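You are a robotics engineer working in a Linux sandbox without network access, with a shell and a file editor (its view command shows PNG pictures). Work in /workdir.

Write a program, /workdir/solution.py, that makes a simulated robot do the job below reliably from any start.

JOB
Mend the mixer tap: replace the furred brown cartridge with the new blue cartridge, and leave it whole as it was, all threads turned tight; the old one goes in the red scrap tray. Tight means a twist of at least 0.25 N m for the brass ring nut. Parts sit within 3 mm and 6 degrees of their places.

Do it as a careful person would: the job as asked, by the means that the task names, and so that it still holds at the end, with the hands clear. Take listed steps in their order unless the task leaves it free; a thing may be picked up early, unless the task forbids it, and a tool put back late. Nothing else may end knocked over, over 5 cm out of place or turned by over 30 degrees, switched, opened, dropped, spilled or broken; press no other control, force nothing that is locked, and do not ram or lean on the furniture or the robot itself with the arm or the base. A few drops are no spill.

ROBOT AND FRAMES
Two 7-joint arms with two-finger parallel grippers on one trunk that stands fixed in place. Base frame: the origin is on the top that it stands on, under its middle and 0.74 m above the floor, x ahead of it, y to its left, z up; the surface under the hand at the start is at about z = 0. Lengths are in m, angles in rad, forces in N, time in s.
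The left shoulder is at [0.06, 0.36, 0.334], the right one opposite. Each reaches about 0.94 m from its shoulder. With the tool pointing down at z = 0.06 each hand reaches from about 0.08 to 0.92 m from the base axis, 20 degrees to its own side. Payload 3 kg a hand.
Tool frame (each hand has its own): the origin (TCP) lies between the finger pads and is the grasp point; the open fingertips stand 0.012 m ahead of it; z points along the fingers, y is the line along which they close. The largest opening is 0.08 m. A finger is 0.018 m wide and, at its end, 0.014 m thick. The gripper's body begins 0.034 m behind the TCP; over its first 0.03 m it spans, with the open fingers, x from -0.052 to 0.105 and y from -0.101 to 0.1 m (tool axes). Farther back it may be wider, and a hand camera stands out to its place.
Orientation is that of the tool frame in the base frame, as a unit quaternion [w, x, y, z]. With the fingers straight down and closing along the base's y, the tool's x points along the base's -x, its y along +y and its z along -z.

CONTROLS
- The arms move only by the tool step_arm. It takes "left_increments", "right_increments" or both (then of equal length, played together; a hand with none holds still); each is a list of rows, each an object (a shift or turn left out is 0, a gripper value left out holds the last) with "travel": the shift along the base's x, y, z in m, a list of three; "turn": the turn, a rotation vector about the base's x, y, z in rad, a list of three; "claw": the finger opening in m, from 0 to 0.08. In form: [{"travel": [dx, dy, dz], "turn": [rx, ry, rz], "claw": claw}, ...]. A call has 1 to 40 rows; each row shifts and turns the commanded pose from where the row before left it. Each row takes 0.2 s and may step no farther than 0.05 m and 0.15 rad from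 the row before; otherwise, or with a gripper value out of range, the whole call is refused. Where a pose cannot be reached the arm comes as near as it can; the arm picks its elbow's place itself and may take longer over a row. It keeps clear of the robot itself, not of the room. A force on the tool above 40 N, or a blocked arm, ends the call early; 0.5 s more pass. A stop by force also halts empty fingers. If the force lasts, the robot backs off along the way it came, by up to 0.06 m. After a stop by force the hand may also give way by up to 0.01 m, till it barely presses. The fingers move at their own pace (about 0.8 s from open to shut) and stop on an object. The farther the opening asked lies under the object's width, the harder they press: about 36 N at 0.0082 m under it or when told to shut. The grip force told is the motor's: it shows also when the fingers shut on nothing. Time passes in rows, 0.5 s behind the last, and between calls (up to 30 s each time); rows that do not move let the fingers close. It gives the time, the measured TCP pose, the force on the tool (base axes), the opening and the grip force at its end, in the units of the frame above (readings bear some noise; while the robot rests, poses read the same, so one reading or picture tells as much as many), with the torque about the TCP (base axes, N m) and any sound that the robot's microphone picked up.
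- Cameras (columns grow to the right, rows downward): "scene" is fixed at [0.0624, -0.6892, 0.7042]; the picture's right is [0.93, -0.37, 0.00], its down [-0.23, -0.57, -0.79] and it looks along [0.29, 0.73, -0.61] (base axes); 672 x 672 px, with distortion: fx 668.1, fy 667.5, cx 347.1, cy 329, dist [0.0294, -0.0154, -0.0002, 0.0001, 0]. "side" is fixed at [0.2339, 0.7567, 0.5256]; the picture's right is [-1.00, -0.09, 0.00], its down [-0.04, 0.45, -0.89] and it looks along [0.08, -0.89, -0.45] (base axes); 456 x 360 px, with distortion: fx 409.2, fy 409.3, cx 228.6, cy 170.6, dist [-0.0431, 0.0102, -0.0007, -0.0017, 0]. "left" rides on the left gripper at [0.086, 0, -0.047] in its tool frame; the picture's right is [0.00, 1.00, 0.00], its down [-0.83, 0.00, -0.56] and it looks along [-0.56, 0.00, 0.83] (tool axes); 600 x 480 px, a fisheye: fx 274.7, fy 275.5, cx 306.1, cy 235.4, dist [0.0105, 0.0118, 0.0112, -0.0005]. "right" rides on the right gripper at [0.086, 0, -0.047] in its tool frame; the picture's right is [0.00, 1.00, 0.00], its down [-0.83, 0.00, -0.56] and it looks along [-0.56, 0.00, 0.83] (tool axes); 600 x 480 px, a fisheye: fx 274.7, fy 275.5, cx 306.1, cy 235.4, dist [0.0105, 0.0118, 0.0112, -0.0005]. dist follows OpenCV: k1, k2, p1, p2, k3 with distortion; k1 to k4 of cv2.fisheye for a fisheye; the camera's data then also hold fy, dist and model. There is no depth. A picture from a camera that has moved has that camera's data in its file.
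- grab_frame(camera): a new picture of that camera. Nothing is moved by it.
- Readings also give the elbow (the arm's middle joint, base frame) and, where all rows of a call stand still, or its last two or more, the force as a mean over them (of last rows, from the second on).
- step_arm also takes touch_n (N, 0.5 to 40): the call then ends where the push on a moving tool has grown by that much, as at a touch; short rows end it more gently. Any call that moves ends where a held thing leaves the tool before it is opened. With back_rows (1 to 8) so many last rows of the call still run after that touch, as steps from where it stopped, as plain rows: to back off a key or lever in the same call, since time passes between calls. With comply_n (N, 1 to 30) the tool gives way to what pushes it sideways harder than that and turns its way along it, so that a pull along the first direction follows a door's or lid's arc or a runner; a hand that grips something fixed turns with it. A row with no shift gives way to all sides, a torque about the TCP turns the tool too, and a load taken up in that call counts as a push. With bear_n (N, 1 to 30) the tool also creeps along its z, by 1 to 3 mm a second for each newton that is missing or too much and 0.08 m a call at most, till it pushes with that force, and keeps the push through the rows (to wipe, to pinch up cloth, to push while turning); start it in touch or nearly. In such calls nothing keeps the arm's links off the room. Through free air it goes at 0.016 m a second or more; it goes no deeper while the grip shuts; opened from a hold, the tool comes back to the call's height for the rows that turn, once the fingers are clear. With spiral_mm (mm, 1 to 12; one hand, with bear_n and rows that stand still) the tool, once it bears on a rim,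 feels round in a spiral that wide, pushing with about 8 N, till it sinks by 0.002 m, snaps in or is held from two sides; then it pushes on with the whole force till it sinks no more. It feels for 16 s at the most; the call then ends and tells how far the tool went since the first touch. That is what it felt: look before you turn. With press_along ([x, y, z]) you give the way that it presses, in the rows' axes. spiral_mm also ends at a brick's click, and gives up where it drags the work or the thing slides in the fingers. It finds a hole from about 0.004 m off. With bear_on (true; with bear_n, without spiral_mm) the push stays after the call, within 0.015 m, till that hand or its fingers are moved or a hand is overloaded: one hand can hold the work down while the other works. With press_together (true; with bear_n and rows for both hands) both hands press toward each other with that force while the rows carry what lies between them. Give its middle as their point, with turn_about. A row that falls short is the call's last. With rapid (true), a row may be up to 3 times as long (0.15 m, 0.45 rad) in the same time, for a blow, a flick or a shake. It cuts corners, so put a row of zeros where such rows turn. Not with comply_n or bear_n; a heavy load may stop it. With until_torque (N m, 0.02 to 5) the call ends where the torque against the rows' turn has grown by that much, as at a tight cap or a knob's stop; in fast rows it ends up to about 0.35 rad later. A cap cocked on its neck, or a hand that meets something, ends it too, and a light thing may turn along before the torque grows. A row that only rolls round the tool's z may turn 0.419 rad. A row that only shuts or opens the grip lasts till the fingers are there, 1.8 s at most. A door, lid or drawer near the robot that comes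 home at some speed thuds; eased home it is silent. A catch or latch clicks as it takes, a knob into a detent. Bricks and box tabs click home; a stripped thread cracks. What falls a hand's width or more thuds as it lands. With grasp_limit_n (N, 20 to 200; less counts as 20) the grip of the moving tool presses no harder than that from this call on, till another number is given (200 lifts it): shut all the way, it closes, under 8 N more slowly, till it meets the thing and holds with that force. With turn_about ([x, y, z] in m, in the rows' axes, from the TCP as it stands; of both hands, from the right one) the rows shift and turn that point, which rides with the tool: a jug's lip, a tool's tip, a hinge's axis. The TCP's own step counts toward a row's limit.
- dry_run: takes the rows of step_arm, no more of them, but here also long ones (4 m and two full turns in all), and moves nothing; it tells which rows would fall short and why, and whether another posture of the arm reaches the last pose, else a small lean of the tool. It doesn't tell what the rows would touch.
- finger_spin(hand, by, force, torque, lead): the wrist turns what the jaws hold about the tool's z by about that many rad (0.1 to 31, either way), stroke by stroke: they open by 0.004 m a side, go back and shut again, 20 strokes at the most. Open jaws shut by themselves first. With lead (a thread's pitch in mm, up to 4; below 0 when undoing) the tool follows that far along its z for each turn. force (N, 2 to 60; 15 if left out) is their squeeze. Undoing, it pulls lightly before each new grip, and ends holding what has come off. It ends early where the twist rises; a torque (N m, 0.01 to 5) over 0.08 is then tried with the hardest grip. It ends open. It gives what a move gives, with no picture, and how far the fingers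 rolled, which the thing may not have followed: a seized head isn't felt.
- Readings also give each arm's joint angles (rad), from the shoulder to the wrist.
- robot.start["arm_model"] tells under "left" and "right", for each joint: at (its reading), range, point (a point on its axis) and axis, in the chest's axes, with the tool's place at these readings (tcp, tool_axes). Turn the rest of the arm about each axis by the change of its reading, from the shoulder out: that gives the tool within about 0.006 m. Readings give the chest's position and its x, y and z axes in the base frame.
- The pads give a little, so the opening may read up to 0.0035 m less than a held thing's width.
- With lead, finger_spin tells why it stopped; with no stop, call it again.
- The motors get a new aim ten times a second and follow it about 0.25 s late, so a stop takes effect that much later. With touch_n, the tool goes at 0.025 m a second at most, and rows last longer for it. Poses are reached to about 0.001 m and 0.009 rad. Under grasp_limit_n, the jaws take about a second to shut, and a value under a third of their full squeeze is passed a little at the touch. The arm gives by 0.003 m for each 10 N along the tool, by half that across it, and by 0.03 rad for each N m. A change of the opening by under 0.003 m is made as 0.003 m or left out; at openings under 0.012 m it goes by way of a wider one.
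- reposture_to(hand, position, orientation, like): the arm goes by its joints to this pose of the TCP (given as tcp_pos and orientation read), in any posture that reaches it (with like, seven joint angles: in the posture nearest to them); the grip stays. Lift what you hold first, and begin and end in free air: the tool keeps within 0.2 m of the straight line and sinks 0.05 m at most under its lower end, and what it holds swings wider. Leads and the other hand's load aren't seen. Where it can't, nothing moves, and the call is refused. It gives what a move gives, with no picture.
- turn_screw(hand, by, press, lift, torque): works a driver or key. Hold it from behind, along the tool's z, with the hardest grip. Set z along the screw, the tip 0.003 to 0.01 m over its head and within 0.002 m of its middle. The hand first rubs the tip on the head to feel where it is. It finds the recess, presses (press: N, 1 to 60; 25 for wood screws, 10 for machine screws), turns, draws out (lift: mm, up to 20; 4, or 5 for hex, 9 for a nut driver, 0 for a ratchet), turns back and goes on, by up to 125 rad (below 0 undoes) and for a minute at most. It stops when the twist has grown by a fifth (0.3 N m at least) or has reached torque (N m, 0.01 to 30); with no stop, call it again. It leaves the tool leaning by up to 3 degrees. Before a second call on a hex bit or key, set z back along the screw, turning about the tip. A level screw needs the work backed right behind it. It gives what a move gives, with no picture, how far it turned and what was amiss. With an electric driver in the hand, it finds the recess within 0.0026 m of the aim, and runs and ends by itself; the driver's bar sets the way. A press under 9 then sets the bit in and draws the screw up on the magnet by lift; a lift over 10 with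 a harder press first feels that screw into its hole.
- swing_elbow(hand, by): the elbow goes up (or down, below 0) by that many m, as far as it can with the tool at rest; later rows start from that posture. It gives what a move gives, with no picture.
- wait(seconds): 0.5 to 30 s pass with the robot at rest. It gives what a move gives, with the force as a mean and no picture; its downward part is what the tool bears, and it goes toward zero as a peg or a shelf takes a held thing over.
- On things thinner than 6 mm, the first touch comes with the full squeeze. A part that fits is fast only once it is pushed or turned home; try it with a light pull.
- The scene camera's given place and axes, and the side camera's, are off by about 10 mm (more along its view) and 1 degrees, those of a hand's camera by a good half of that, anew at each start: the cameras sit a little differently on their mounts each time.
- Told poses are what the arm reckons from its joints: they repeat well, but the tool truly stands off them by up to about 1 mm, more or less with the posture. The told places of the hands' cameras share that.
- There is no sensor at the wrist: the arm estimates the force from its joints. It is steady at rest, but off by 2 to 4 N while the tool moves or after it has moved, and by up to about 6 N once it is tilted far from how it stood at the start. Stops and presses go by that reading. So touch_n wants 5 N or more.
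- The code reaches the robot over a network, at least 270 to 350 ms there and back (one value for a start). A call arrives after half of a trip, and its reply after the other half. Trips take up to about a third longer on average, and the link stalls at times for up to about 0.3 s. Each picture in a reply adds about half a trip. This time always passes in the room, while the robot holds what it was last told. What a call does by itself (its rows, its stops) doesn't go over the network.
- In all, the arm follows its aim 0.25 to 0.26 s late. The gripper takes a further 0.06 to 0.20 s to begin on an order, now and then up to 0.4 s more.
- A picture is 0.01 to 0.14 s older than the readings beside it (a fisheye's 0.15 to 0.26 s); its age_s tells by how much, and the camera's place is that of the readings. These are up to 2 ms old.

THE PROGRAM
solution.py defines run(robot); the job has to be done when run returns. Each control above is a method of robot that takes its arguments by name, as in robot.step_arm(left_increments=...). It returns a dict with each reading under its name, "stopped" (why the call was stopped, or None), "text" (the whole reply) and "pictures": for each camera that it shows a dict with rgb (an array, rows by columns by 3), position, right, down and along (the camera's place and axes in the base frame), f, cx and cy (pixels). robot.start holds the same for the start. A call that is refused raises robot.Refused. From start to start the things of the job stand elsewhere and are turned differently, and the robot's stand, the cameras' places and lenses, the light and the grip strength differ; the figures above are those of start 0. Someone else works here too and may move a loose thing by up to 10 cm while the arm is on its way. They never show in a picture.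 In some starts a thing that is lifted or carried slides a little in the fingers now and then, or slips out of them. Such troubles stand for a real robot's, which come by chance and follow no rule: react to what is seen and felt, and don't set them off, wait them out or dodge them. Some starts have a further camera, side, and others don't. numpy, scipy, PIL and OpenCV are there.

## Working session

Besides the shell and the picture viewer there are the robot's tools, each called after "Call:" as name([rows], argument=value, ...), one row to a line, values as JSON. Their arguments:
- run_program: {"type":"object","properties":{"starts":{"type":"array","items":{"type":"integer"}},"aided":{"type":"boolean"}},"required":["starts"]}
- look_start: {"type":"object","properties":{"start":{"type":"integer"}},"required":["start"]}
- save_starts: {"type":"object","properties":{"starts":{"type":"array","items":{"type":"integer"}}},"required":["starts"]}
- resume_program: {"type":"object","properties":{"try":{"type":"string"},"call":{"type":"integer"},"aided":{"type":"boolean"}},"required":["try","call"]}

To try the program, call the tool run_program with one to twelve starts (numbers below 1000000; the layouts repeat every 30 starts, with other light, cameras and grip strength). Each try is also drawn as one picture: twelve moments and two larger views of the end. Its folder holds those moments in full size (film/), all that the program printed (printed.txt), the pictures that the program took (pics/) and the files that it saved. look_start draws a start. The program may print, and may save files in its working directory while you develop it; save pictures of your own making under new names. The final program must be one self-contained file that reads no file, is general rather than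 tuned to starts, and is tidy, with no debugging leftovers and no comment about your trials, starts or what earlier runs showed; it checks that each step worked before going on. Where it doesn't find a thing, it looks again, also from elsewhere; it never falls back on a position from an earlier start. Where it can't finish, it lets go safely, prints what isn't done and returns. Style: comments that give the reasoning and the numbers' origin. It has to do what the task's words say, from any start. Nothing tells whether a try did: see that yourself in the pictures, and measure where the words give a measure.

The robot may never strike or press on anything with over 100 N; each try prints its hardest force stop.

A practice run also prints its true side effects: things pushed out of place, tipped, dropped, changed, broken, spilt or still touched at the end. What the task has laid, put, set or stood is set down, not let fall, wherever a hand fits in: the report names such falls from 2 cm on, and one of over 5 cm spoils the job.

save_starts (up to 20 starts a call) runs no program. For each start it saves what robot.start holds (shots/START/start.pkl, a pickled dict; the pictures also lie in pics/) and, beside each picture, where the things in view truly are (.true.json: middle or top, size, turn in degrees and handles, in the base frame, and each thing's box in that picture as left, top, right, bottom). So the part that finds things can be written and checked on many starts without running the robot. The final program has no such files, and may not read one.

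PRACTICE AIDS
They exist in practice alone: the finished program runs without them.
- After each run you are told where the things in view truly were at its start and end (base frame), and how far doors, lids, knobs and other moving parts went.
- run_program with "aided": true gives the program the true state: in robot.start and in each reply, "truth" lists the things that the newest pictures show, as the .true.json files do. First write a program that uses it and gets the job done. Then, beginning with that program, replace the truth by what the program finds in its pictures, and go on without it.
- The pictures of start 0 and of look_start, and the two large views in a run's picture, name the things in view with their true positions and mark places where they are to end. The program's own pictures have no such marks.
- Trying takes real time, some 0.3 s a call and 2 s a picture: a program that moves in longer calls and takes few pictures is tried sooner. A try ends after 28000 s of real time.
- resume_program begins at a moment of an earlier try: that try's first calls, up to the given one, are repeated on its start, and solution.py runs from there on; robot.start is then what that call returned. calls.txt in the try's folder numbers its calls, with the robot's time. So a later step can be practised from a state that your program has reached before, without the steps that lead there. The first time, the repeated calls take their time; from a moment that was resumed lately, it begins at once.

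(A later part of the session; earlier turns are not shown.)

View /workdir/runs/023_start2/film.png

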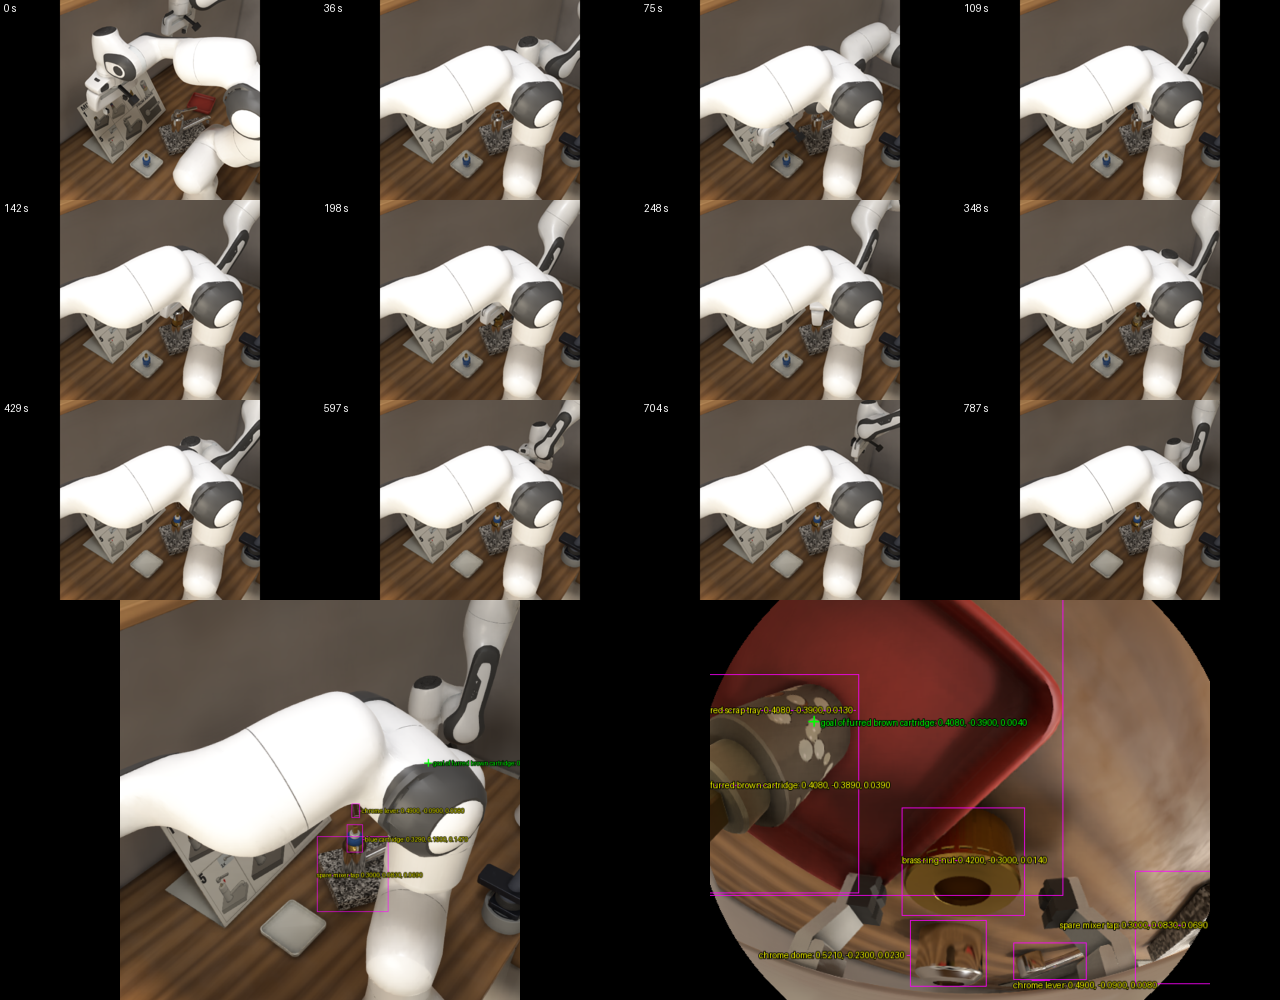

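```bash
cd /workdir/dev; wc -l src/*.py; cat src/p1*.py src/p2*.py src/p3*.py
```

```text
   64 src/p1_geometry.py
  134 src/p2_shapes.py
  197 src/p3_view.py
  180 src/p4_survey.py
  115 src/p5_find.py
  179 src/p6_arm.py
  247 src/p7_scout.py
  420 src/p8_job.py
 1536 total
import cv2
import numpy as np
from scipy.optimize import least_squares
from scipy.spatial.transform import Rotation

MM = 0.001
DEG = np.pi / 180
UP = np.array([0.0, 0.0, 1.0])


# --------------------------------------------------------------------------------------------
# Frames. A pose is a 4 x 4 matrix; lengths are in m and angles in rad unless MM or DEG says so.
# --------------------------------------------------------------------------------------------

def frame(place=(0, 0, 0), turn=(0, 0, 0)):
    pose = np.eye(4)
    pose[:3, :3] = Rotation.from_rotvec(turn).as_matrix()
    pose[:3, 3] = place
    return pose


def upright(x, y, z=0.0, yaw=0.0):
    return frame((x, y, z), (0, 0, yaw))


def carry(pose, points):
    return points @ pose[:3, :3].T + pose[:3, 3]


def inverse(pose):
    return np.linalg.inv(pose)


def shifted(pose, shift):
    return frame(shift) @ pose


def turned(pose, turn, about):
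    """The pose after a turn (base axes) about a point."""
    return frame(about, turn) @ frame(-about) @ pose


def heading(vector):
    return float(np.arctan2(vector[1], vector[0]))


def toward(angle):
    return np.array([np.cos(angle), np.sin(angle), 0.0])


def wrap(angle):
    return (angle + np.pi) % (2 * np.pi) - np.pi


def apart(a, b):
    """Distance of two points as seen from above."""
    return float(np.hypot(a[0] - b[0], a[1] - b[1]))


def grid(xs, ys, z):
    x, y = np.meshgrid(xs, ys)
    return np.stack([x, y, np.full_like(x, z)], -1)


# --------------------------------------------------------------------------------------------
# Shapes. Each has its origin at the foot of its axis and x toward its arm, lug or spout.
# --------------------------------------------------------------------------------------------

class Shape:
    """A turned body with boxes on it, and the edges that it shows. Given in mm.

    profile: (radius, height) from the foot up; bore: the same for the hollow inside it.
    rings: (radius, height) of its circular edges. boxes: (x from, x to, half width, z from, z to).
    lines: further edges, as pairs of points. step: the spacing of the points on the edges.
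    """

    def __init__(self, profile=(), bore=(), rings=(), boxes=(), lines=(), step=2.5):
        self.profile = np.array(profile, float).reshape(-1, 2) * MM
        self.bore = np.array(bore, float).reshape(-1, 2) * MM
        self.boxes = np.array(boxes, float).reshape(-1, 5) * MM
        self.step = step * MM
        lines = [np.array(line, float) * MM for line in lines]
        for x0, x1, half, z0, z1 in self.boxes:
            corners = np.array([(x, y, z) for x in (x0, x1) for y in (-half, half) for z in (z0, z1)])
            lines += [corners[[i, i | bit]] for i in range(8) for bit in (1, 2, 4) if not i & bit]
        self.fixed = [self.along(*line) for line in lines]
        for radius, z in np.array(rings, float).reshape(-1, 2) * MM:
            a = np.linspace(0, 2 * np.pi, int(2 * np.pi * radius / self.step), endpoint=False)
            self.fixed.append(np.column_stack([radius * np.cos(a), radius * np.sin(a), z + 0 * a,
                                               -np.sin(a), np.cos(a), 0 * a]))

    def along(self, a, b):
        """Rows of (point, direction) along a straight edge."""
        length = np.linalg.norm(b - a)
        count = max(1, round(length / self.step))
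        shares = (np.arange(count)[:, None] + 0.5) / count
        return np.hstack([a + shares * (b - a), np.tile((b - a) / length, (count, 1))])

    def contains(self, points, margin=0.0):
        x, y, z = np.moveaxis(points, -1, 0)
        inside = np.zeros(x.shape, bool)
        if len(self.profile):
            radii, heights = self.profile.T
            inside |= ((z > heights[0] - margin) & (z < heights[-1] + margin)
                       & (np.hypot(x, y) < np.interp(z, heights, radii) + margin))
        for x0, x1, half, z0, z1 in self.boxes:
            inside |= ((x > x0 - margin) & (x < x1 + margin) & (abs(y) < half + margin)
                       & (z > z0 - margin) & (z < z1 + margin))
        return inside

    def hides(self, points, eye):
        """Which points this shape hides from the eye: each ray is walked for 15 cm."""
        rays = eye - points
        rays /= np.linalg.norm(rays, axis=1, keepdims=True)
        walk = points[:, None] + np.geomspace(1 * MM, 0.15, 26)[:, None] * rays[:, None]
        solid = self.contains(walk, -0.3 * MM)
        if len(self.bore):
            radii, heights = self.bore.T
            solid &= np.hypot(walk[..., 0], walk[..., 1]) > np.interp(walk[..., 2], heights, radii + 0.3 * MM)
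        return solid.any(1)

    def edges(self, eye):
        """Points and directions of the edges seen from the eye, outlines of round walls included."""
        rows = list(self.fixed)
        for (r0, z0), (r1, z1) in zip(self.profile, self.profile[1:]):
            graze = (r0 + (r1 - r0) * (eye[2] - z0) / max(z1 - z0, 1e-9)) / np.hypot(*eye[:2])
            if z1 - z0 > 5 * MM and abs(graze) < 1:
                for side in (-1, 1):
                    out = toward(heading(eye) + side * np.arccos(graze))
                    rows.append(self.along(r0 * out + z0 * UP, r1 * out + z1 * UP))
        rows = np.vstack(rows)
        rows = rows[~self.hides(rows[:, :3], eye)]
        return rows[:, :3], rows[:, 3:]


class Slab(Shape):
    """The granite plate. Only its outline against the wood is a usable edge."""

    def edges(self, eye):
        x0, x1, half, _, top = self.boxes[0]
        corners = np.array([(x0, -half, 0), (x1, -half, 0), (x1, half, 0), (x0, half, 0)])
        rows = []
        for a, b in zip(corners, np.roll(corners, -1, 0)):
            lift = top * UP * (np.cross(b - a, eye - a)[2] > 0)  # from outside, the foot's edge shows
            rows.append(self.along(a + lift, b + lift)[2:-2])
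        rows = np.vstack(rows)
        return rows[:, :3], rows[:, 3:]


def circle(x, y, z, radius):
    corners = [(x, y, z) + radius * toward(angle) for angle in np.linspace(0, 2 * np.pi, 7)]
    return list(zip(corners, corners[1:]))


class Part:
    """A loose part; heights are in mm, on its axis.

    width: across the fingers. grips: the TCP's height when it is taken standing and lying.
    seat: its foot's height above the table when fitted. mouth: that where it begins to engage.
    rests: its poses on a level top, as (turn in degrees, height of its origin); upright first.
    key: the way its x points when fitted, from the spout's; None if it is round.
    """

    def __init__(self, name, shape, width, grips, seat, mouth, rests, key=None):
        self.name, self.shape, self.key = name, shape, key
        self.width, self.grip, self.low_grip, self.seat, self.mouth = np.array([width, *grips, seat, mouth]) * MM
        self.rests = [frame(height * MM * UP, np.array(turn) * DEG) for turn, height in rests]
        self.opening = min(self.width + 0.022, 0.08)
        self.points = np.vstack(shape.fixed)[:, :3]
        self.middle = (self.points.min(0) + self.points.max(0)) / 2


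# All sizes were measured on this make of tap, by fitting these shapes to close views of it.
SLAB_TOP = 0.032
SLAB = Slab(boxes=[(-65, 150, 80, 0, 32)], step=4)
BODY = Shape(profile=[(27, 32), (27, 120), (22.5, 120.1), (22.5, 138)], boxes=[(0, 176, 14, 70, 128)])
WHOLE_TAP = Shape(profile=[(30, 32), (30, 195)], boxes=[(0, 176, 14, 32, 128), (0, 92, 8, 128, 192)])

# The lever's arm has rounded edges, which show as double lines, and a red and a blue dot.
LEVER = Part('lever', Shape(profile=[(15.8, 0), (15.8, 22), (13.5, 24)], bore=[(5, 14), (-1, 14.1)],
                            rings=[(15.8, 0), (15.8, 22), (13.5, 24)], boxes=[(14, 92, 7.5, 16, 20.5)],
                            lines=[[(15, y, 22), (90, y, 22)] for y in (-5.6, 5.6)] + [[(90, -5.6, 22), (90, 5.6, 22)]]
                            + circle(26, 3, 22.4, 2.2) + circle(26, -3, 22.4, 2.2)),
             width=32, grips=(17, 1), seat=168, mouth=182, key=0.0,
             rests=[((0, 11, 0), 3), ((90, 4.2, -4.2), 16), ((-90, 4.2, 4.2), 16), ((180, 0, -2.4), 24)])
DOME = Part('dome', Shape(profile=[(28, 0), (27.8, 37.5), (19.5, 46)], bore=[(26, 37), (12.7, 44)],
                          rings=[(28, 0), (26, 0), (27.5, 37.5), (19.5, 46), (12.7, 46)]),
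            width=56, grips=(32, 24), seat=120, mouth=156, rests=[((0, 0, 0), 0), ((0, 90, 0), 28), ((0, 180, 0), 46)])
NUT = Part('ring nut', Shape(profile=[(25.1, 0), (25.1, 27), (24.2, 28)], bore=[(22, 24), (12.1, 24.1)],
                             rings=[(25.1, 0), (22, 0), (25.1, 27), (24.2, 28), (12.1, 28)]),
           width=50, grips=(23, 16), seat=128, mouth=152, rests=[((0, 0, 0), 0), ((0, 90, 0), 25), ((0, 180, 0), 28)])
# Body with a white band, collar, square stem, and the lug that has to enter the tap's slot.
CARTRIDGE = Shape(profile=[(17.3, 1.5), (17.3, 39.3), (11.4, 40), (11.4, 50)],
                  rings=[(17.3, 1.5), (17.5, 7.2), (17.5, 10.8), (17.3, 39.3), (11.4, 40), (10.4, 50)],
                  boxes=[(-4.7, 4.7, 4.7, 50, 69.5), (16.5, 20.5, 2.6, 8.7, 22.2)])
OLD, NEW = (Part(name, CARTRIDGE, width=34, grips=(42, 35), seat=112, mouth=138, key=-90 * DEG,
                 rests=[((0, 0, 0), 0), ((0, -90, 0), 17)]) for name in ('old cartridge', 'new cartridge'))

# --------------------------------------------------------------------------------------------
# Pictures of a hand's camera
# --------------------------------------------------------------------------------------------

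# The camera's nominal pose in the tool frame, as the robot's description gives it.
CAMERA = np.array([[0, -0.8265, -0.5630, 0.0858],
                   [1, 0, 0, 0],
                   [0, -0.5630, 0.8265, -0.0473],
                   [0, 0, 0, 1]])
# Brightness and two colour differences; colour counts double, as shadows hardly change it.
OPPONENT = np.array([[0.58, 0.58, 0.58], [1.41, 0, -1.41], [-0.82, 1.63, -0.82]], np.float32)


def blur(image, sigma):
    return cv2.GaussianBlur(image, (0, 0), sigma)


def sample(image, pixels):
    """The image's values at an array of (column, row); zero outside it."""
    pixels = pixels.astype(np.float32)
    flat = pixels.reshape(-1, pixels.shape[-2], 2)
    values = cv2.remap(image, flat[..., 0], flat[..., 1], cv2.INTER_LINEAR)
    return values.reshape(pixels.shape[:-1] + image.shape[2:])


def tints(rgb):
    """Red over green and green over blue, as logarithms: they don't depend on the brightness."""
    logs = np.log(rgb + 4)
    return logs[..., :2] - logs[..., 1:]


class View:
    """One picture with its camera's pose. mount is the arm's own, shared correction of CAMERA."""

    def __init__(self, picture, tcp, opening, mount):
        self.rgb = picture['rgb'].astype(np.float32)
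        self.focal = np.array([picture['f'], picture['fy']])
        self.centre = np.array([picture['cx'], picture['cy']])
        self.dist = np.array(picture['dist'], float)
        self.mount = mount
        axes = np.column_stack([picture['right'], picture['down'], picture['along']])
        self.tool = frame(tcp, Rotation.from_matrix(axes @ CAMERA[:3, :3].T).as_rotvec())
        self.clear = self.clear_of_hand(opening)
        # Contrast relative to the brightness around, so that edges in shadow count alike.
        self.contrast = blur(self.rgb, 0.7) @ OPPONENT.T / (blur(self.rgb.mean(2), 10) + 25)[..., None]
        self.ridges = self.edge_field()
        self.tints = tints(blur(self.rgb, 1))

    def camera(self, mount=None):
        mount = self.mount if mount is None else mount
        return self.tool @ CAMERA @ frame(mount[:3], mount[3:])

    def eye(self):
        return self.camera()[:3, 3]

    def bend(self, angle):
        square, k = angle * angle, self.dist
        return 1 + square * (k[0] + square * (k[1] + square * (k[2] + square * k[3])))

    def pixels(self, points):
        seen = carry(inverse(self.camera()), points)
        off_axis = np.hypot(seen[..., 0], seen[..., 1]) + 1e-12
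        angle = np.minimum(np.arctan2(off_axis, seen[..., 2]), 1.6)
        return seen[..., :2] * (angle * self.bend(angle) / off_axis)[..., None] * self.focal + self.centre

    def rays(self, pixels):
        """Unit rays in the camera's frame."""
        flat = (pixels - self.centre) / self.focal
        bent = np.hypot(flat[..., 0], flat[..., 1])[..., None] + 1e-12
        angle = bent
        for _ in range(10):
            angle = bent / self.bend(angle)
        return np.concatenate([np.sin(angle) * flat / bent, np.cos(angle)], -1)

    def meet(self, rays, z, mount=None):
        """Where camera rays meet the level plane at height z."""
        camera = self.camera(mount)
        rays = rays @ camera[:3, :3].T
        return camera[:3, 3] + rays * (z - camera[2, 3]) / rays[..., 2:]

    def clear_of_hand(self, opening):
        """1 where the picture shows the room: inside the lens's circle, off the palm and fingers."""
        rows, columns = self.rgb.shape[:2]
        rays = self.rays(grid(np.arange(columns * 1.0), np.arange(rows * 1.0), 0)[..., :2])
        in_tool = rays @ CAMERA[:3, :3].T
        # The lens shows 63 degrees round its axis; the palm begins 73 degrees from the fingers' way.
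        clear = (rays[..., 2] > np.cos(63 * DEG)) & (-in_tool[..., 0] < np.tan(73 * DEG) * in_tool[..., 2])
        clear = clear.astype(np.float32)
        for side in (-1, 1):
            for y0, y1, z0, z1 in ((2, 18, -12, 15), (8, 26, -22, 0), (14, 34, -34, -14)):  # tip to root
                corners = np.array([(x, side * (opening / 2 / MM + y), z)
                                    for x in (-12, 12) for y in (y0, y1) for z in (z0, z1)]) * MM
                outline = cv2.convexHull(self.pixels(carry(self.tool, corners)).astype(np.int32))
                cv2.fillConvexPoly(clear, outline, 0)
        return clear

    def edge_field(self):
        """Per pixel (cos, sin) of twice the edge normal's angle, as long as the edge is distinct."""
        dx = cv2.Sobel(self.contrast, -1, 1, 0, scale=0.125)
        dy = cv2.Sobel(self.contrast, -1, 0, 1, scale=0.125)
        field = np.dstack([(dx * dx - dy * dy).sum(2), (2 * dx * dy).sum(2)])
        field /= ((dx * dx + dy * dy).sum(2) + 0.04 ** 2)[..., None]
        # Taking off the wider mean removes the wood's grain and soft shadows, and keeps thin edges.
        return (blur(field, 0.8) - 0.7 * blur(field, 5)) * self.clear[..., None]

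    def outline(self, shape, pose, behind=()):
        """The shape's visible edges: points in the base frame, their pixels and pixel normals.

        behind lists (shape, pose) of things that may stand in the way.
        """
        eye = self.eye()
        points, ways = shape.edges(carry(inverse(pose), eye))
        points, ways = carry(pose, points), ways @ pose[:3, :3].T
        for other, where in behind:
            back = inverse(where)
            shown = ~other.hides(carry(back, points), carry(back, eye))
            points, ways = points[shown], ways[shown]
        pixels = self.pixels(points)
        tangents = self.pixels(points + 0.1 * MM * ways) - pixels
        normals = tangents[:, ::-1] * (1, -1) / (np.linalg.norm(tangents, axis=1, keepdims=True) + 1e-12)
        return points, pixels, normals

    def agreement(self, pixels, normals):
        """How well the picture's edges run as the normals say, point by point (1 at best)."""
        twice = np.stack([normals[:, 0] ** 2 - normals[:, 1] ** 2, 2 * normals[:, 0] * normals[:, 1]], -1)
        return (sample(self.ridges, pixels) * twice).sum(-1)


def refine(views, shape, pose, freedom, axes=None, reach=5.0, behind=(), channels=None):
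    """Moves a pose till the shape's edges lie on those of the pictures.

    freedom: how far it may be off, as three shifts and three turns in the axes given (the base's
    if none), about its own origin. reach: how far to look for edges, in pixels.
    Returns the pose and the mean agreement of its edges.
    """
    axes = np.eye(3) if axes is None else axes
    freedom = np.array(freedom, float)
    moved = np.zeros(6)
    for width in (reach, reach / 2, 1.5, 1.5):
        offsets = np.arange(-2 * width, 2 * width + 0.1, 0.5)
        slopes, strengths = [], []
        for view in views:
            points, pixels, normals = view.outline(shape, pose, behind)
            shown = sample(view.clear, pixels) > 0.99 if len(points) else []
            if not np.any(shown):
                continue
            points, pixels, normals = points[shown], pixels[shown], normals[shown]
            motions = list(axes.T) + [np.cross(axis, points - pose[:3, 3]) for axis in axes.T]
            slopes.append(np.column_stack([((view.pixels(points + 1e-5 * motion) - pixels) * normals).sum(1)
                                           for motion in motions]) * freedom / 1e-5)
            across = pixels[:, None] + offsets[:, None] * normals[:, None]
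            image = view.contrast if channels is None else channels(view)
            # The step across the edge, averaged along it: texture cancels, a true edge doesn't.
            step = sum(sign * sample(image, across + (0.5 * sign * normals + k * normals[:, ::-1] * (1, -1))[:, None])
                       for sign in (-1, 1) for k in (-2, -1, 0, 1, 2)) / 5
            step = (step.reshape(len(points), len(offsets), -1) ** 2).sum(2)
            strengths.append((step / (step.max(1, keepdims=True) + 0.03 ** 2)) ** 2)
        if not slopes:
            return pose, 0.0
        slopes, strengths = np.vstack(slopes), np.vstack(strengths)
        change = np.zeros(6)
        for spread in np.geomspace(width, max(width / 2, 0.9), 8):
            pull = strengths * np.exp(-0.5 * ((offsets - (slopes @ change)[:, None]) / spread) ** 2)
            total = pull.sum(1) + 1e-9
            trust = total / (total + 1.0) / spread ** 2
            change = np.linalg.solve((slopes.T * trust) @ slopes + np.eye(6),
                                     (slopes.T * trust) @ (pull @ offsets / total) - moved)
        moved += change
        change *= freedom
        place = pose[:3, 3] + axes @ change[:3]
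        pose = frame(turn=axes @ change[3:]) @ pose
        pose[:3, 3] = place
    return pose, rate(views, shape, pose, behind)


def rate(views, shape, pose, behind=()):
    """Mean agreement of the shape's edges at this pose; hidden ones count as half a miss."""
    total, count = 0.0, 1e-9
    for view in views:
        _, pixels, normals = view.outline(shape, pose, behind)
        if len(pixels):
            total += view.agreement(pixels, normals).sum()
            count += 0.5 * sample(view.clear, pixels).sum()
        count += 0.5 * len(view.outline(shape, pose)[0])
    return total / count


def scan(view, shape, pose, shifts, behind=()):
    """The agreement with the picture for the pose moved by each of these small shifts."""
    points, pixels, normals = view.outline(shape, pose, behind)
    if len(points) < 30:
        return np.zeros(len(shifts))
    slopes = np.stack([view.pixels(points + MM * axis) - pixels for axis in np.eye(3)]) / MM
    moved = pixels + (shifts @ slopes.reshape(3, -1)).reshape(len(shifts), -1, 2)
    return view.agreement(moved, normals).sum(1) / (len(points) + 30)
```

```bash
cd /workdir/dev; cat src/p4*.py src/p5*.py
```

```text
# --------------------------------------------------------------------------------------------
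# The tap, known by its granite slab; the slab also serves to correct the camera's mount
# --------------------------------------------------------------------------------------------

SPECKLE_CELL = 0.5 * MM
SPECKLE_PLANE = grid(np.arange(-0.10, 0.185, SPECKLE_CELL), np.arange(-0.115, 0.115, SPECKLE_CELL), SLAB_TOP)


def spot_tap(view):
    """Poses that the tap may have, to about 1 cm: its slab is a speckled, grey rectangle."""
    cell = 3 * MM
    plane = grid(np.arange(-0.05, 0.75, cell), np.arange(-0.5, 0.5, cell), SLAB_TOP)
    pixels = view.pixels(plane)
    # Speckles change in every direction at once; wood grain and print change mainly in one.
    speckle = np.sqrt(np.maximum(cv2.cornerMinEigenVal(view.contrast[..., 0], 3, ksize=3), 0))
    speckle = blur(sample(speckle * view.clear, pixels), 1.5)
    speckle = np.minimum(speckle / (np.percentile(speckle, 97) + 1e-6), 1)
    brown = sample(view.tints.sum(2), pixels)
    grey, wood = np.median(brown[speckle > 0.99]), np.percentile(brown[sample(view.clear, pixels) > 0], 75)
    stone = speckle * np.clip(2 - 3 * (brown - grey) / max(wood - grey, 0.2), 0, 1)
    x0, x1, half = SLAB.boxes[0, :3]
    window = grid(np.arange(-50, 51) * cell, np.arange(-50, 51) * cell, 0)
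    found = []
    for yaw in np.arange(0, 180, 3) * DEG:
        beyond = (abs(carry(upright(0, 0, 0, -yaw), window)[..., :2]) - ((x1 - x0) / 2, half)).max(-1)
        inner, rim = beyond < 0, (beyond >= 0) & (beyond < 0.015)
        match = cv2.filter2D(stone.astype(np.float32), -1, (inner / inner.sum() - rim / rim.sum()).astype(np.float32))
        _, score, _, (column, row) = cv2.minMaxLoc(match)
        found.append((score, upright(*plane[row, column, :2], 0, yaw)))
    peaks = [found[i] for i in range(len(found)) if found[i - 1][0] <= found[i][0] >= found[(i + 1) % len(found)][0]]
    return [middle @ upright(0, 0, 0, flip) @ frame((-(x0 + x1) / 2, 0, 0))
            for score, middle in sorted(peaks, key=lambda peak: -peak[0])[:3] if score > 0.2 for flip in (0, np.pi)]


def fit_slab(views, tap, reach=5.0):
    """Lays the slab's outline on the step from grey stone to brown wood. Returns pose and agreement."""
    stone = carry(tap, grid(np.linspace(-0.04, 0.13, 40), np.array([-0.06, -0.05, 0.05, 0.06]), SLAB_TOP))

    def brownness(view):
        red, _, blue = blur(view.rgb, 0.8).transpose(2, 0, 1)
        cast = np.exp(np.median(tints(sample(view.rgb, view.pixels(stone))).sum(-1)))
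        return 2 * (red - cast * blue) / (blur(view.rgb.mean(2), 10) + 25)

    return refine(views, SLAB, tap, (0.02, 0.02, 0, 0, 0, 0.1), reach=reach, behind=[(WHOLE_TAP, tap)], channels=brownness)


def speckle_map(view, tap):
    """The slab's pattern as seen from straight above, freed of shading."""
    image = sample(view.rgb.mean(2), view.pixels(carry(tap, SPECKLE_PLANE)))
    image = blur(image, 1) - blur(image, 8)
    return image / np.sqrt(blur(image * image, 12) + 4)


def match_speckles(one, other, reach):
    """Pairs of points (tap frame) where two speckle maps show the same, at most reach cells apart."""
    def summit(before, at, after):
        return 0.5 * (before - after) / min(before - 2 * at + after, -1e-9)

    half, pairs = 16, []
    rim = half + reach
    for row in range(86, one.shape[0] - 85, 24):
        for column in range(86, one.shape[1] - 85, 24):
            patch = one[row - half:row + half + 1, column - half:column + half + 1]
            match = cv2.matchTemplate(other[row - rim:row + rim + 1, column - rim:column + rim + 1], patch,
                                      cv2.TM_CCOEFF_NORMED)
            _, best, _, (a, b) = cv2.minMaxLoc(match)
            if best > 0.7 and patch.std() > 0.3 and 0 < min(a, b) and max(a, b) < 2 * reach:
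                shift = (a + summit(*match[b, a - 1:a + 2]) - reach, b + summit(*match[b - 1:b + 2, a]) - reach, 0)
                pairs.append((SPECKLE_PLANE[row, column], SPECKLE_PLANE[row, column] + np.array(shift) * SPECKLE_CELL))
    return np.reshape(pairs, (-1, 2, 3)).swapaxes(0, 1)


def calibrate(views, tap):
    """Corrects the camera's mount, which is told only to about 6 mm and 0.6 degrees.

    The speckles lie in one level plane, so with the right mount they fall on the same spots in
    every view. Returns the median distance that is left between them.
    """
    for reach in (50, 10, 4):  # the first pass has to span the errors of two views
        maps = [speckle_map(view, tap) for view in views]
        pairs = []
        for i, j in zip(*np.triu_indices(len(views), 1)):
            spots = match_speckles(maps[i], maps[j], reach)
            if spots.shape[1] > 5:
                pairs.append([(view, view.rays(view.pixels(carry(tap, points))))
                              for view, points in zip((views[i], views[j]), spots)])
        if len(pairs) < len(views):
            return np.inf

        def gaps(mount):
            return np.concatenate([(a.meet(rays_a, SLAB_TOP, mount) - b.meet(rays_b, SLAB_TOP, mount))[:, :2].ravel()
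                                   for (a, rays_a), (b, rays_b) in pairs]) / MM

        result = least_squares(gaps, views[0].mount, loss='cauchy', f_scale=0.3 if reach < 50 else 1.0, x_scale=0.005)
        views[0].mount[:] = result.x
    return float(np.median(abs(result.fun))) * MM


def track_tap(view, tap, pattern):
    """The tap's pose in this view from its remembered pattern; None unless it is within 2 cm."""
    for reach in (50, 6):
        known, seen = match_speckles(pattern, speckle_map(view, tap), reach)
        if len(known) < 12:
            return None
        result = least_squares(lambda p: (carry(upright(p[0], p[1], 0, p[2]), known) - seen)[:, :2].ravel() / MM,
                               [*np.median(seen - known, 0)[:2], 0.0], loss='cauchy', f_scale=0.5, x_scale=0.01)
        tap = tap @ upright(*result.x[:2], 0, result.x[2])
    return tap if (abs(result.fun.reshape(-1, 2)).max(1) < 0.7).sum() >= 12 else None


# --------------------------------------------------------------------------------------------
# The table top
# --------------------------------------------------------------------------------------------

class Table:
    """A map of the bare wood, and of what stands tall: the leaflet, the wall, all that wasn't seen."""

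    CELL = 5 * MM
    PLANE = grid(np.arange(-0.05, 0.9, CELL), np.arange(-0.85, 0.75, CELL), 0.0)

    def __init__(self, views, tap):
        seen = [sample(view.tints, view.pixels(self.PLANE)) for view in views]
        shown = [sample(view.clear, view.pixels(self.PLANE)) > 0.99 for view in views]
        in_tap = carry(inverse(tap), self.PLANE) + 0.01 * UP
        near = np.hypot(in_tap[..., 0], in_tap[..., 1]) < 0.35
        # The colours of stone and wood in this light; wood is the browner half of all round the tap.
        self.grey = np.median(np.vstack([t[s & SLAB.contains(in_tap)] for t, s in zip(seen, shown)]), 0)
        around = np.vstack([t[s & near] for t, s in zip(seen, shown)])
        self.wood = np.median(around[around.sum(1) > np.median(around.sum(1))], 0)
        # What one view loses behind a thing or in a glare, another shows.
        bare = np.any([self.is_wood(t) & s for t, s in zip(seen, shown)], 0).astype(np.uint8)
        bare = cv2.morphologyEx(bare, cv2.MORPH_OPEN, np.ones((3, 3)))
        bare &= np.isin(*self.patches(bare, 0.02))
        self.free_map = cv2.distanceTransform(bare, cv2.DIST_L2, 5) * self.CELL
        tall = ((bare == 0) & ~SLAB.contains(in_tap, 0.02)).astype(np.uint8)
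        tall = cv2.morphologyEx(tall, cv2.MORPH_OPEN, np.ones((7, 7)))
        tall = np.isin(*self.patches(tall, 0.045)).astype(np.uint8)  # the trays are smaller than that
        for x, y, radius in ((0.04, 0.36, 0.11), (0.04, -0.36, 0.11), (0.02, 0.0, 0.05)):  # the robot's feet and mast
            tall[np.hypot(self.PLANE[..., 0] - x, self.PLANE[..., 1] - y) < radius] = 1
        self.room_map = (cv2.distanceTransform(1 - tall, cv2.DIST_L2, 5)
                         - cv2.distanceTransform(tall, cv2.DIST_L2, 5)) * self.CELL

    def patches(self, mask, area):
        """The mask's labelled patches, and the labels of those with at least that area."""
        _, labels, stats, _ = cv2.connectedComponentsWithStats(mask, connectivity=4)
        return labels, 1 + np.flatnonzero(stats[1:, cv2.CC_STAT_AREA] * self.CELL ** 2 > area)

    def is_wood(self, tint):
        return ((tint.sum(-1) > 0.55 * self.grey.sum() + 0.45 * self.wood.sum())
                & (abs((tint - self.wood) @ (1, -1)) < 0.25))

    def read(self, layer, points):
        return sample(layer, (np.atleast_2d(points)[..., :2] - self.PLANE[0, 0, :2]) / self.CELL)

    def room(self, points):
        """Distance to the nearest tall thing or edge; below 0 inside one."""
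        return self.read(self.room_map, points)

    def free(self, points):
        """Distance to the nearest spot that is not bare wood."""
        return self.read(self.free_map, points)

    def mark_taken(self, spot):
        self.free_map = np.minimum(self.free_map, np.hypot(*(self.PLANE - spot)[..., :2].T).T).astype(np.float32)

    def red_tray(self, view):
        """The middle of the scrap tray (0.13 m square), or None unless nearly all of it shows."""
        plane = self.PLANE + 0.02 * UP  # its outline is mostly that of its rim
        pixels = view.pixels(plane)
        red = (sample(view.tints, pixels) - self.wood) @ (1, -1) > 0.45
        red = (red & (sample(view.clear, pixels) > 0.99)).astype(np.uint8)
        labels, large = self.patches(red, 0.006)
        for label in large:
            cells = np.argwhere(labels == label)[:, ::-1].astype(np.float32)
            middle, sides, _ = cv2.minAreaRect(cells)
            if 0.115 < min(sides) * self.CELL and max(sides) * self.CELL < 0.16:
                return self.PLANE[0, 0] + np.array([*middle, 0]) * self.CELL
        return None


# --------------------------------------------------------------------------------------------
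# Finding the parts
# --------------------------------------------------------------------------------------------

TILE = 0.06  # over this distance a part's outline only shifts in the picture


def spread(*spans):
    """All sums of steps; each span is (a direction, from, to, step), the last three in mm."""
    shifts = np.zeros((1, 3))
    for way, low, high, step in spans:
        steps = np.arange(low, high + step / 2, step)[:, None] * MM * np.array(way)
        shifts = (shifts[:, None] + steps).reshape(-1, 3)
    return shifts


def level_spread(reach, step):
    return spread(((1, 0, 0), -reach, reach, step), ((0, 1, 0), -reach, reach, step))


def best_guesses(view, part, trials, behind, count):
    """The best few of the trials, each a pose and the shifts to try on it."""
    found = []
    for pose, shifts in trials:
        scores = scan(view, part.shape, pose, shifts, behind)
        found.append((scores.max(), frame(shifts[scores.argmax()]) @ pose))
    return [pose for _, pose in sorted(found, key=lambda guess: -guess[0])[:count]]


def best_fit(views, part, guesses, freedom, axes=None, behind=()):
    """The best of the guesses once each is refined, and its agreement."""
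    fits = [refine(views, part.shape, guess, freedom, axes, reach=3, behind=behind) for guess in guesses]
    return max(fits, key=lambda fit: fit[1], default=(None, 0.0))


def looks_round(part, pose):
    return abs(pose[2, 2]) > 0.99 and part.key is None


def resting_trials(part, rest, around, reach, tap, allowed):
    """Every way to lie in this rest, on the table or the slab, where allowed(points) holds."""
    shifts = level_spread(TILE / MM / 2, 2)
    tiles = np.arange(-round(reach / TILE), round(reach / TILE) + 1) * TILE
    yaws = [0.0] if looks_round(part, rest) else np.arange(0, 360, 5 if part is LEVER else 10) * DEG
    for tile in grid(around[0] + tiles, around[1] + tiles, 0).reshape(-1, 3):
        on_slab = SLAB.contains(carry(inverse(tap), tile + shifts + 0.01 * UP))
        free = allowed(tile + shifts)
        for height, where in ((0.0, free & ~on_slab), (SLAB_TOP, free & on_slab)):
            for yaw in yaws if where.any() else ():
                pose = upright(0, 0, height, yaw) @ rest
                yield frame(tile - carry(pose, part.middle) * (1, 1, 0)) @ pose, shifts[where]


def perched_trials(part, tap):
    """Every way to sit on the tap: home, part of the way in, or askew on its mouth."""
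    shifts = spread(((1, 0, 0), -6, 6, 2), ((0, 1, 0), -6, 6, 2), (UP, 0, (part.mouth - part.seat) / MM + 4, 2))
    leans = [np.zeros(3)] + [12 * DEG * toward(way) for way in np.arange(0, 360, 60) * DEG]
    for yaw in [0.0] if part.key is None else np.arange(0, 360, 6) * DEG:
        for lean in leans:
            yield tap @ frame(part.seat * UP, lean) @ upright(0, 0, 0, yaw), shifts


def find_near(view, part, pose, behind, drag=8):
    """Pose and agreement of a part that is thought to rest at this pose, within drag mm."""
    middle = carry(pose, part.middle)
    yaws = (0,) if looks_round(part, pose) else (-8, -4, 0, 4, 8)
    trials = [(turned(pose, yaw * DEG * UP, middle), level_spread(drag, 1)) for yaw in yaws]
    freedom = (3 * MM, 3 * MM, 0, 0, 0, 0.05 * (len(yaws) > 1))  # one view tells height and lean too poorly
    return best_fit([view], part, best_guesses(view, part, trials, behind, 2), freedom, behind=behind)


def find_held(view, part, held):
    """Pose (tool frame) and agreement of a held part. It can slide and turn only between the pads."""
    x, y, z = view.tool[:3, :3].T
    pose, freedom = view.tool @ held, (2 * MM, 1 * MM, 2 * MM, 0.015, 0.04, 0.04)
    trials = [(turned(pose @ upright(0, 0, 0, yaw * DEG), pitch * DEG * y, view.tool[:3, 3]),
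               spread((x, -8, 8, 1), (z, -6, 10, 1)))
              for pitch in range(-18, 19, 3) for yaw in ((0,) if part.key is None else (-12, -6, 0, 6, 12))]
    same = best_fit([view], part, [pose], freedom, view.tool[:3, :3])
    slid = best_fit([view], part, best_guesses(view, part, trials, (), 4), freedom, view.tool[:3, :3])
    pose, agreement = slid if slid[1] > 1.08 * same[1] else same  # a slide has to be plain to see
    return inverse(view.tool) @ pose, agreement


def blueness(view, points, grey):
    """Blue over red as a logarithm, against the grey stone's: about 1 on the new cartridge."""
    pixels = view.pixels(points)
    return (grey.sum() - sample(view.tints.sum(2), pixels)) * sample(view.clear, pixels)


def right_colour(views, part, pose, grey):
    """The two cartridges differ only in colour: the blue one reads 0.3 and more, the brown -0.2."""
    blue = max(np.percentile(blueness(view, carry(pose, 0.7 * part.points), grey), 70) for view in views)
    return (blue > 0.2) == (part is NEW) or part not in (OLD, NEW)


def lug_contrast(views, pose, grey):
    """How plainly the white lug shows on the blue wall where this pose has it; None if no view faces it."""
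    def blue(view, yaw, radius):
        return blueness(view, carry(pose, (radius * toward(yaw) + np.arange(14, 21)[:, None] * UP) * MM), grey).mean()

    facing = [view for view in views if abs(heading(carry(inverse(pose), view.eye()))) < 50 * DEG]
    return max((min(blue(view, yaw - 0.35, 17.3), blue(view, yaw + 0.35, 17.3)) - blue(view, yaw, 20.5)
                for view in facing for yaw in np.arange(-8, 9, 2) * DEG), default=None)


def blue_spots(view, grey):
    """Middles of the deep blue patches, largest first, if they were at the cartridge's height."""
    plane = grid(np.arange(0.05, 0.8, 2 * MM), np.arange(-0.7, 0.6, 2 * MM), 0.03)
    blue = (blueness(view, plane, grey) > 0.6).astype(np.uint8)
    _, _, stats, middles = cv2.connectedComponentsWithStats(cv2.dilate(blue, np.ones((5, 5))))
    areas = stats[:, cv2.CC_STAT_AREA] * (2 * MM) ** 2
    return [plane[0, 0] + 2 * MM * np.array([*middles[i], 0]) for i in np.argsort(-areas) if 7e-4 < areas[i] < 6e-3]
```

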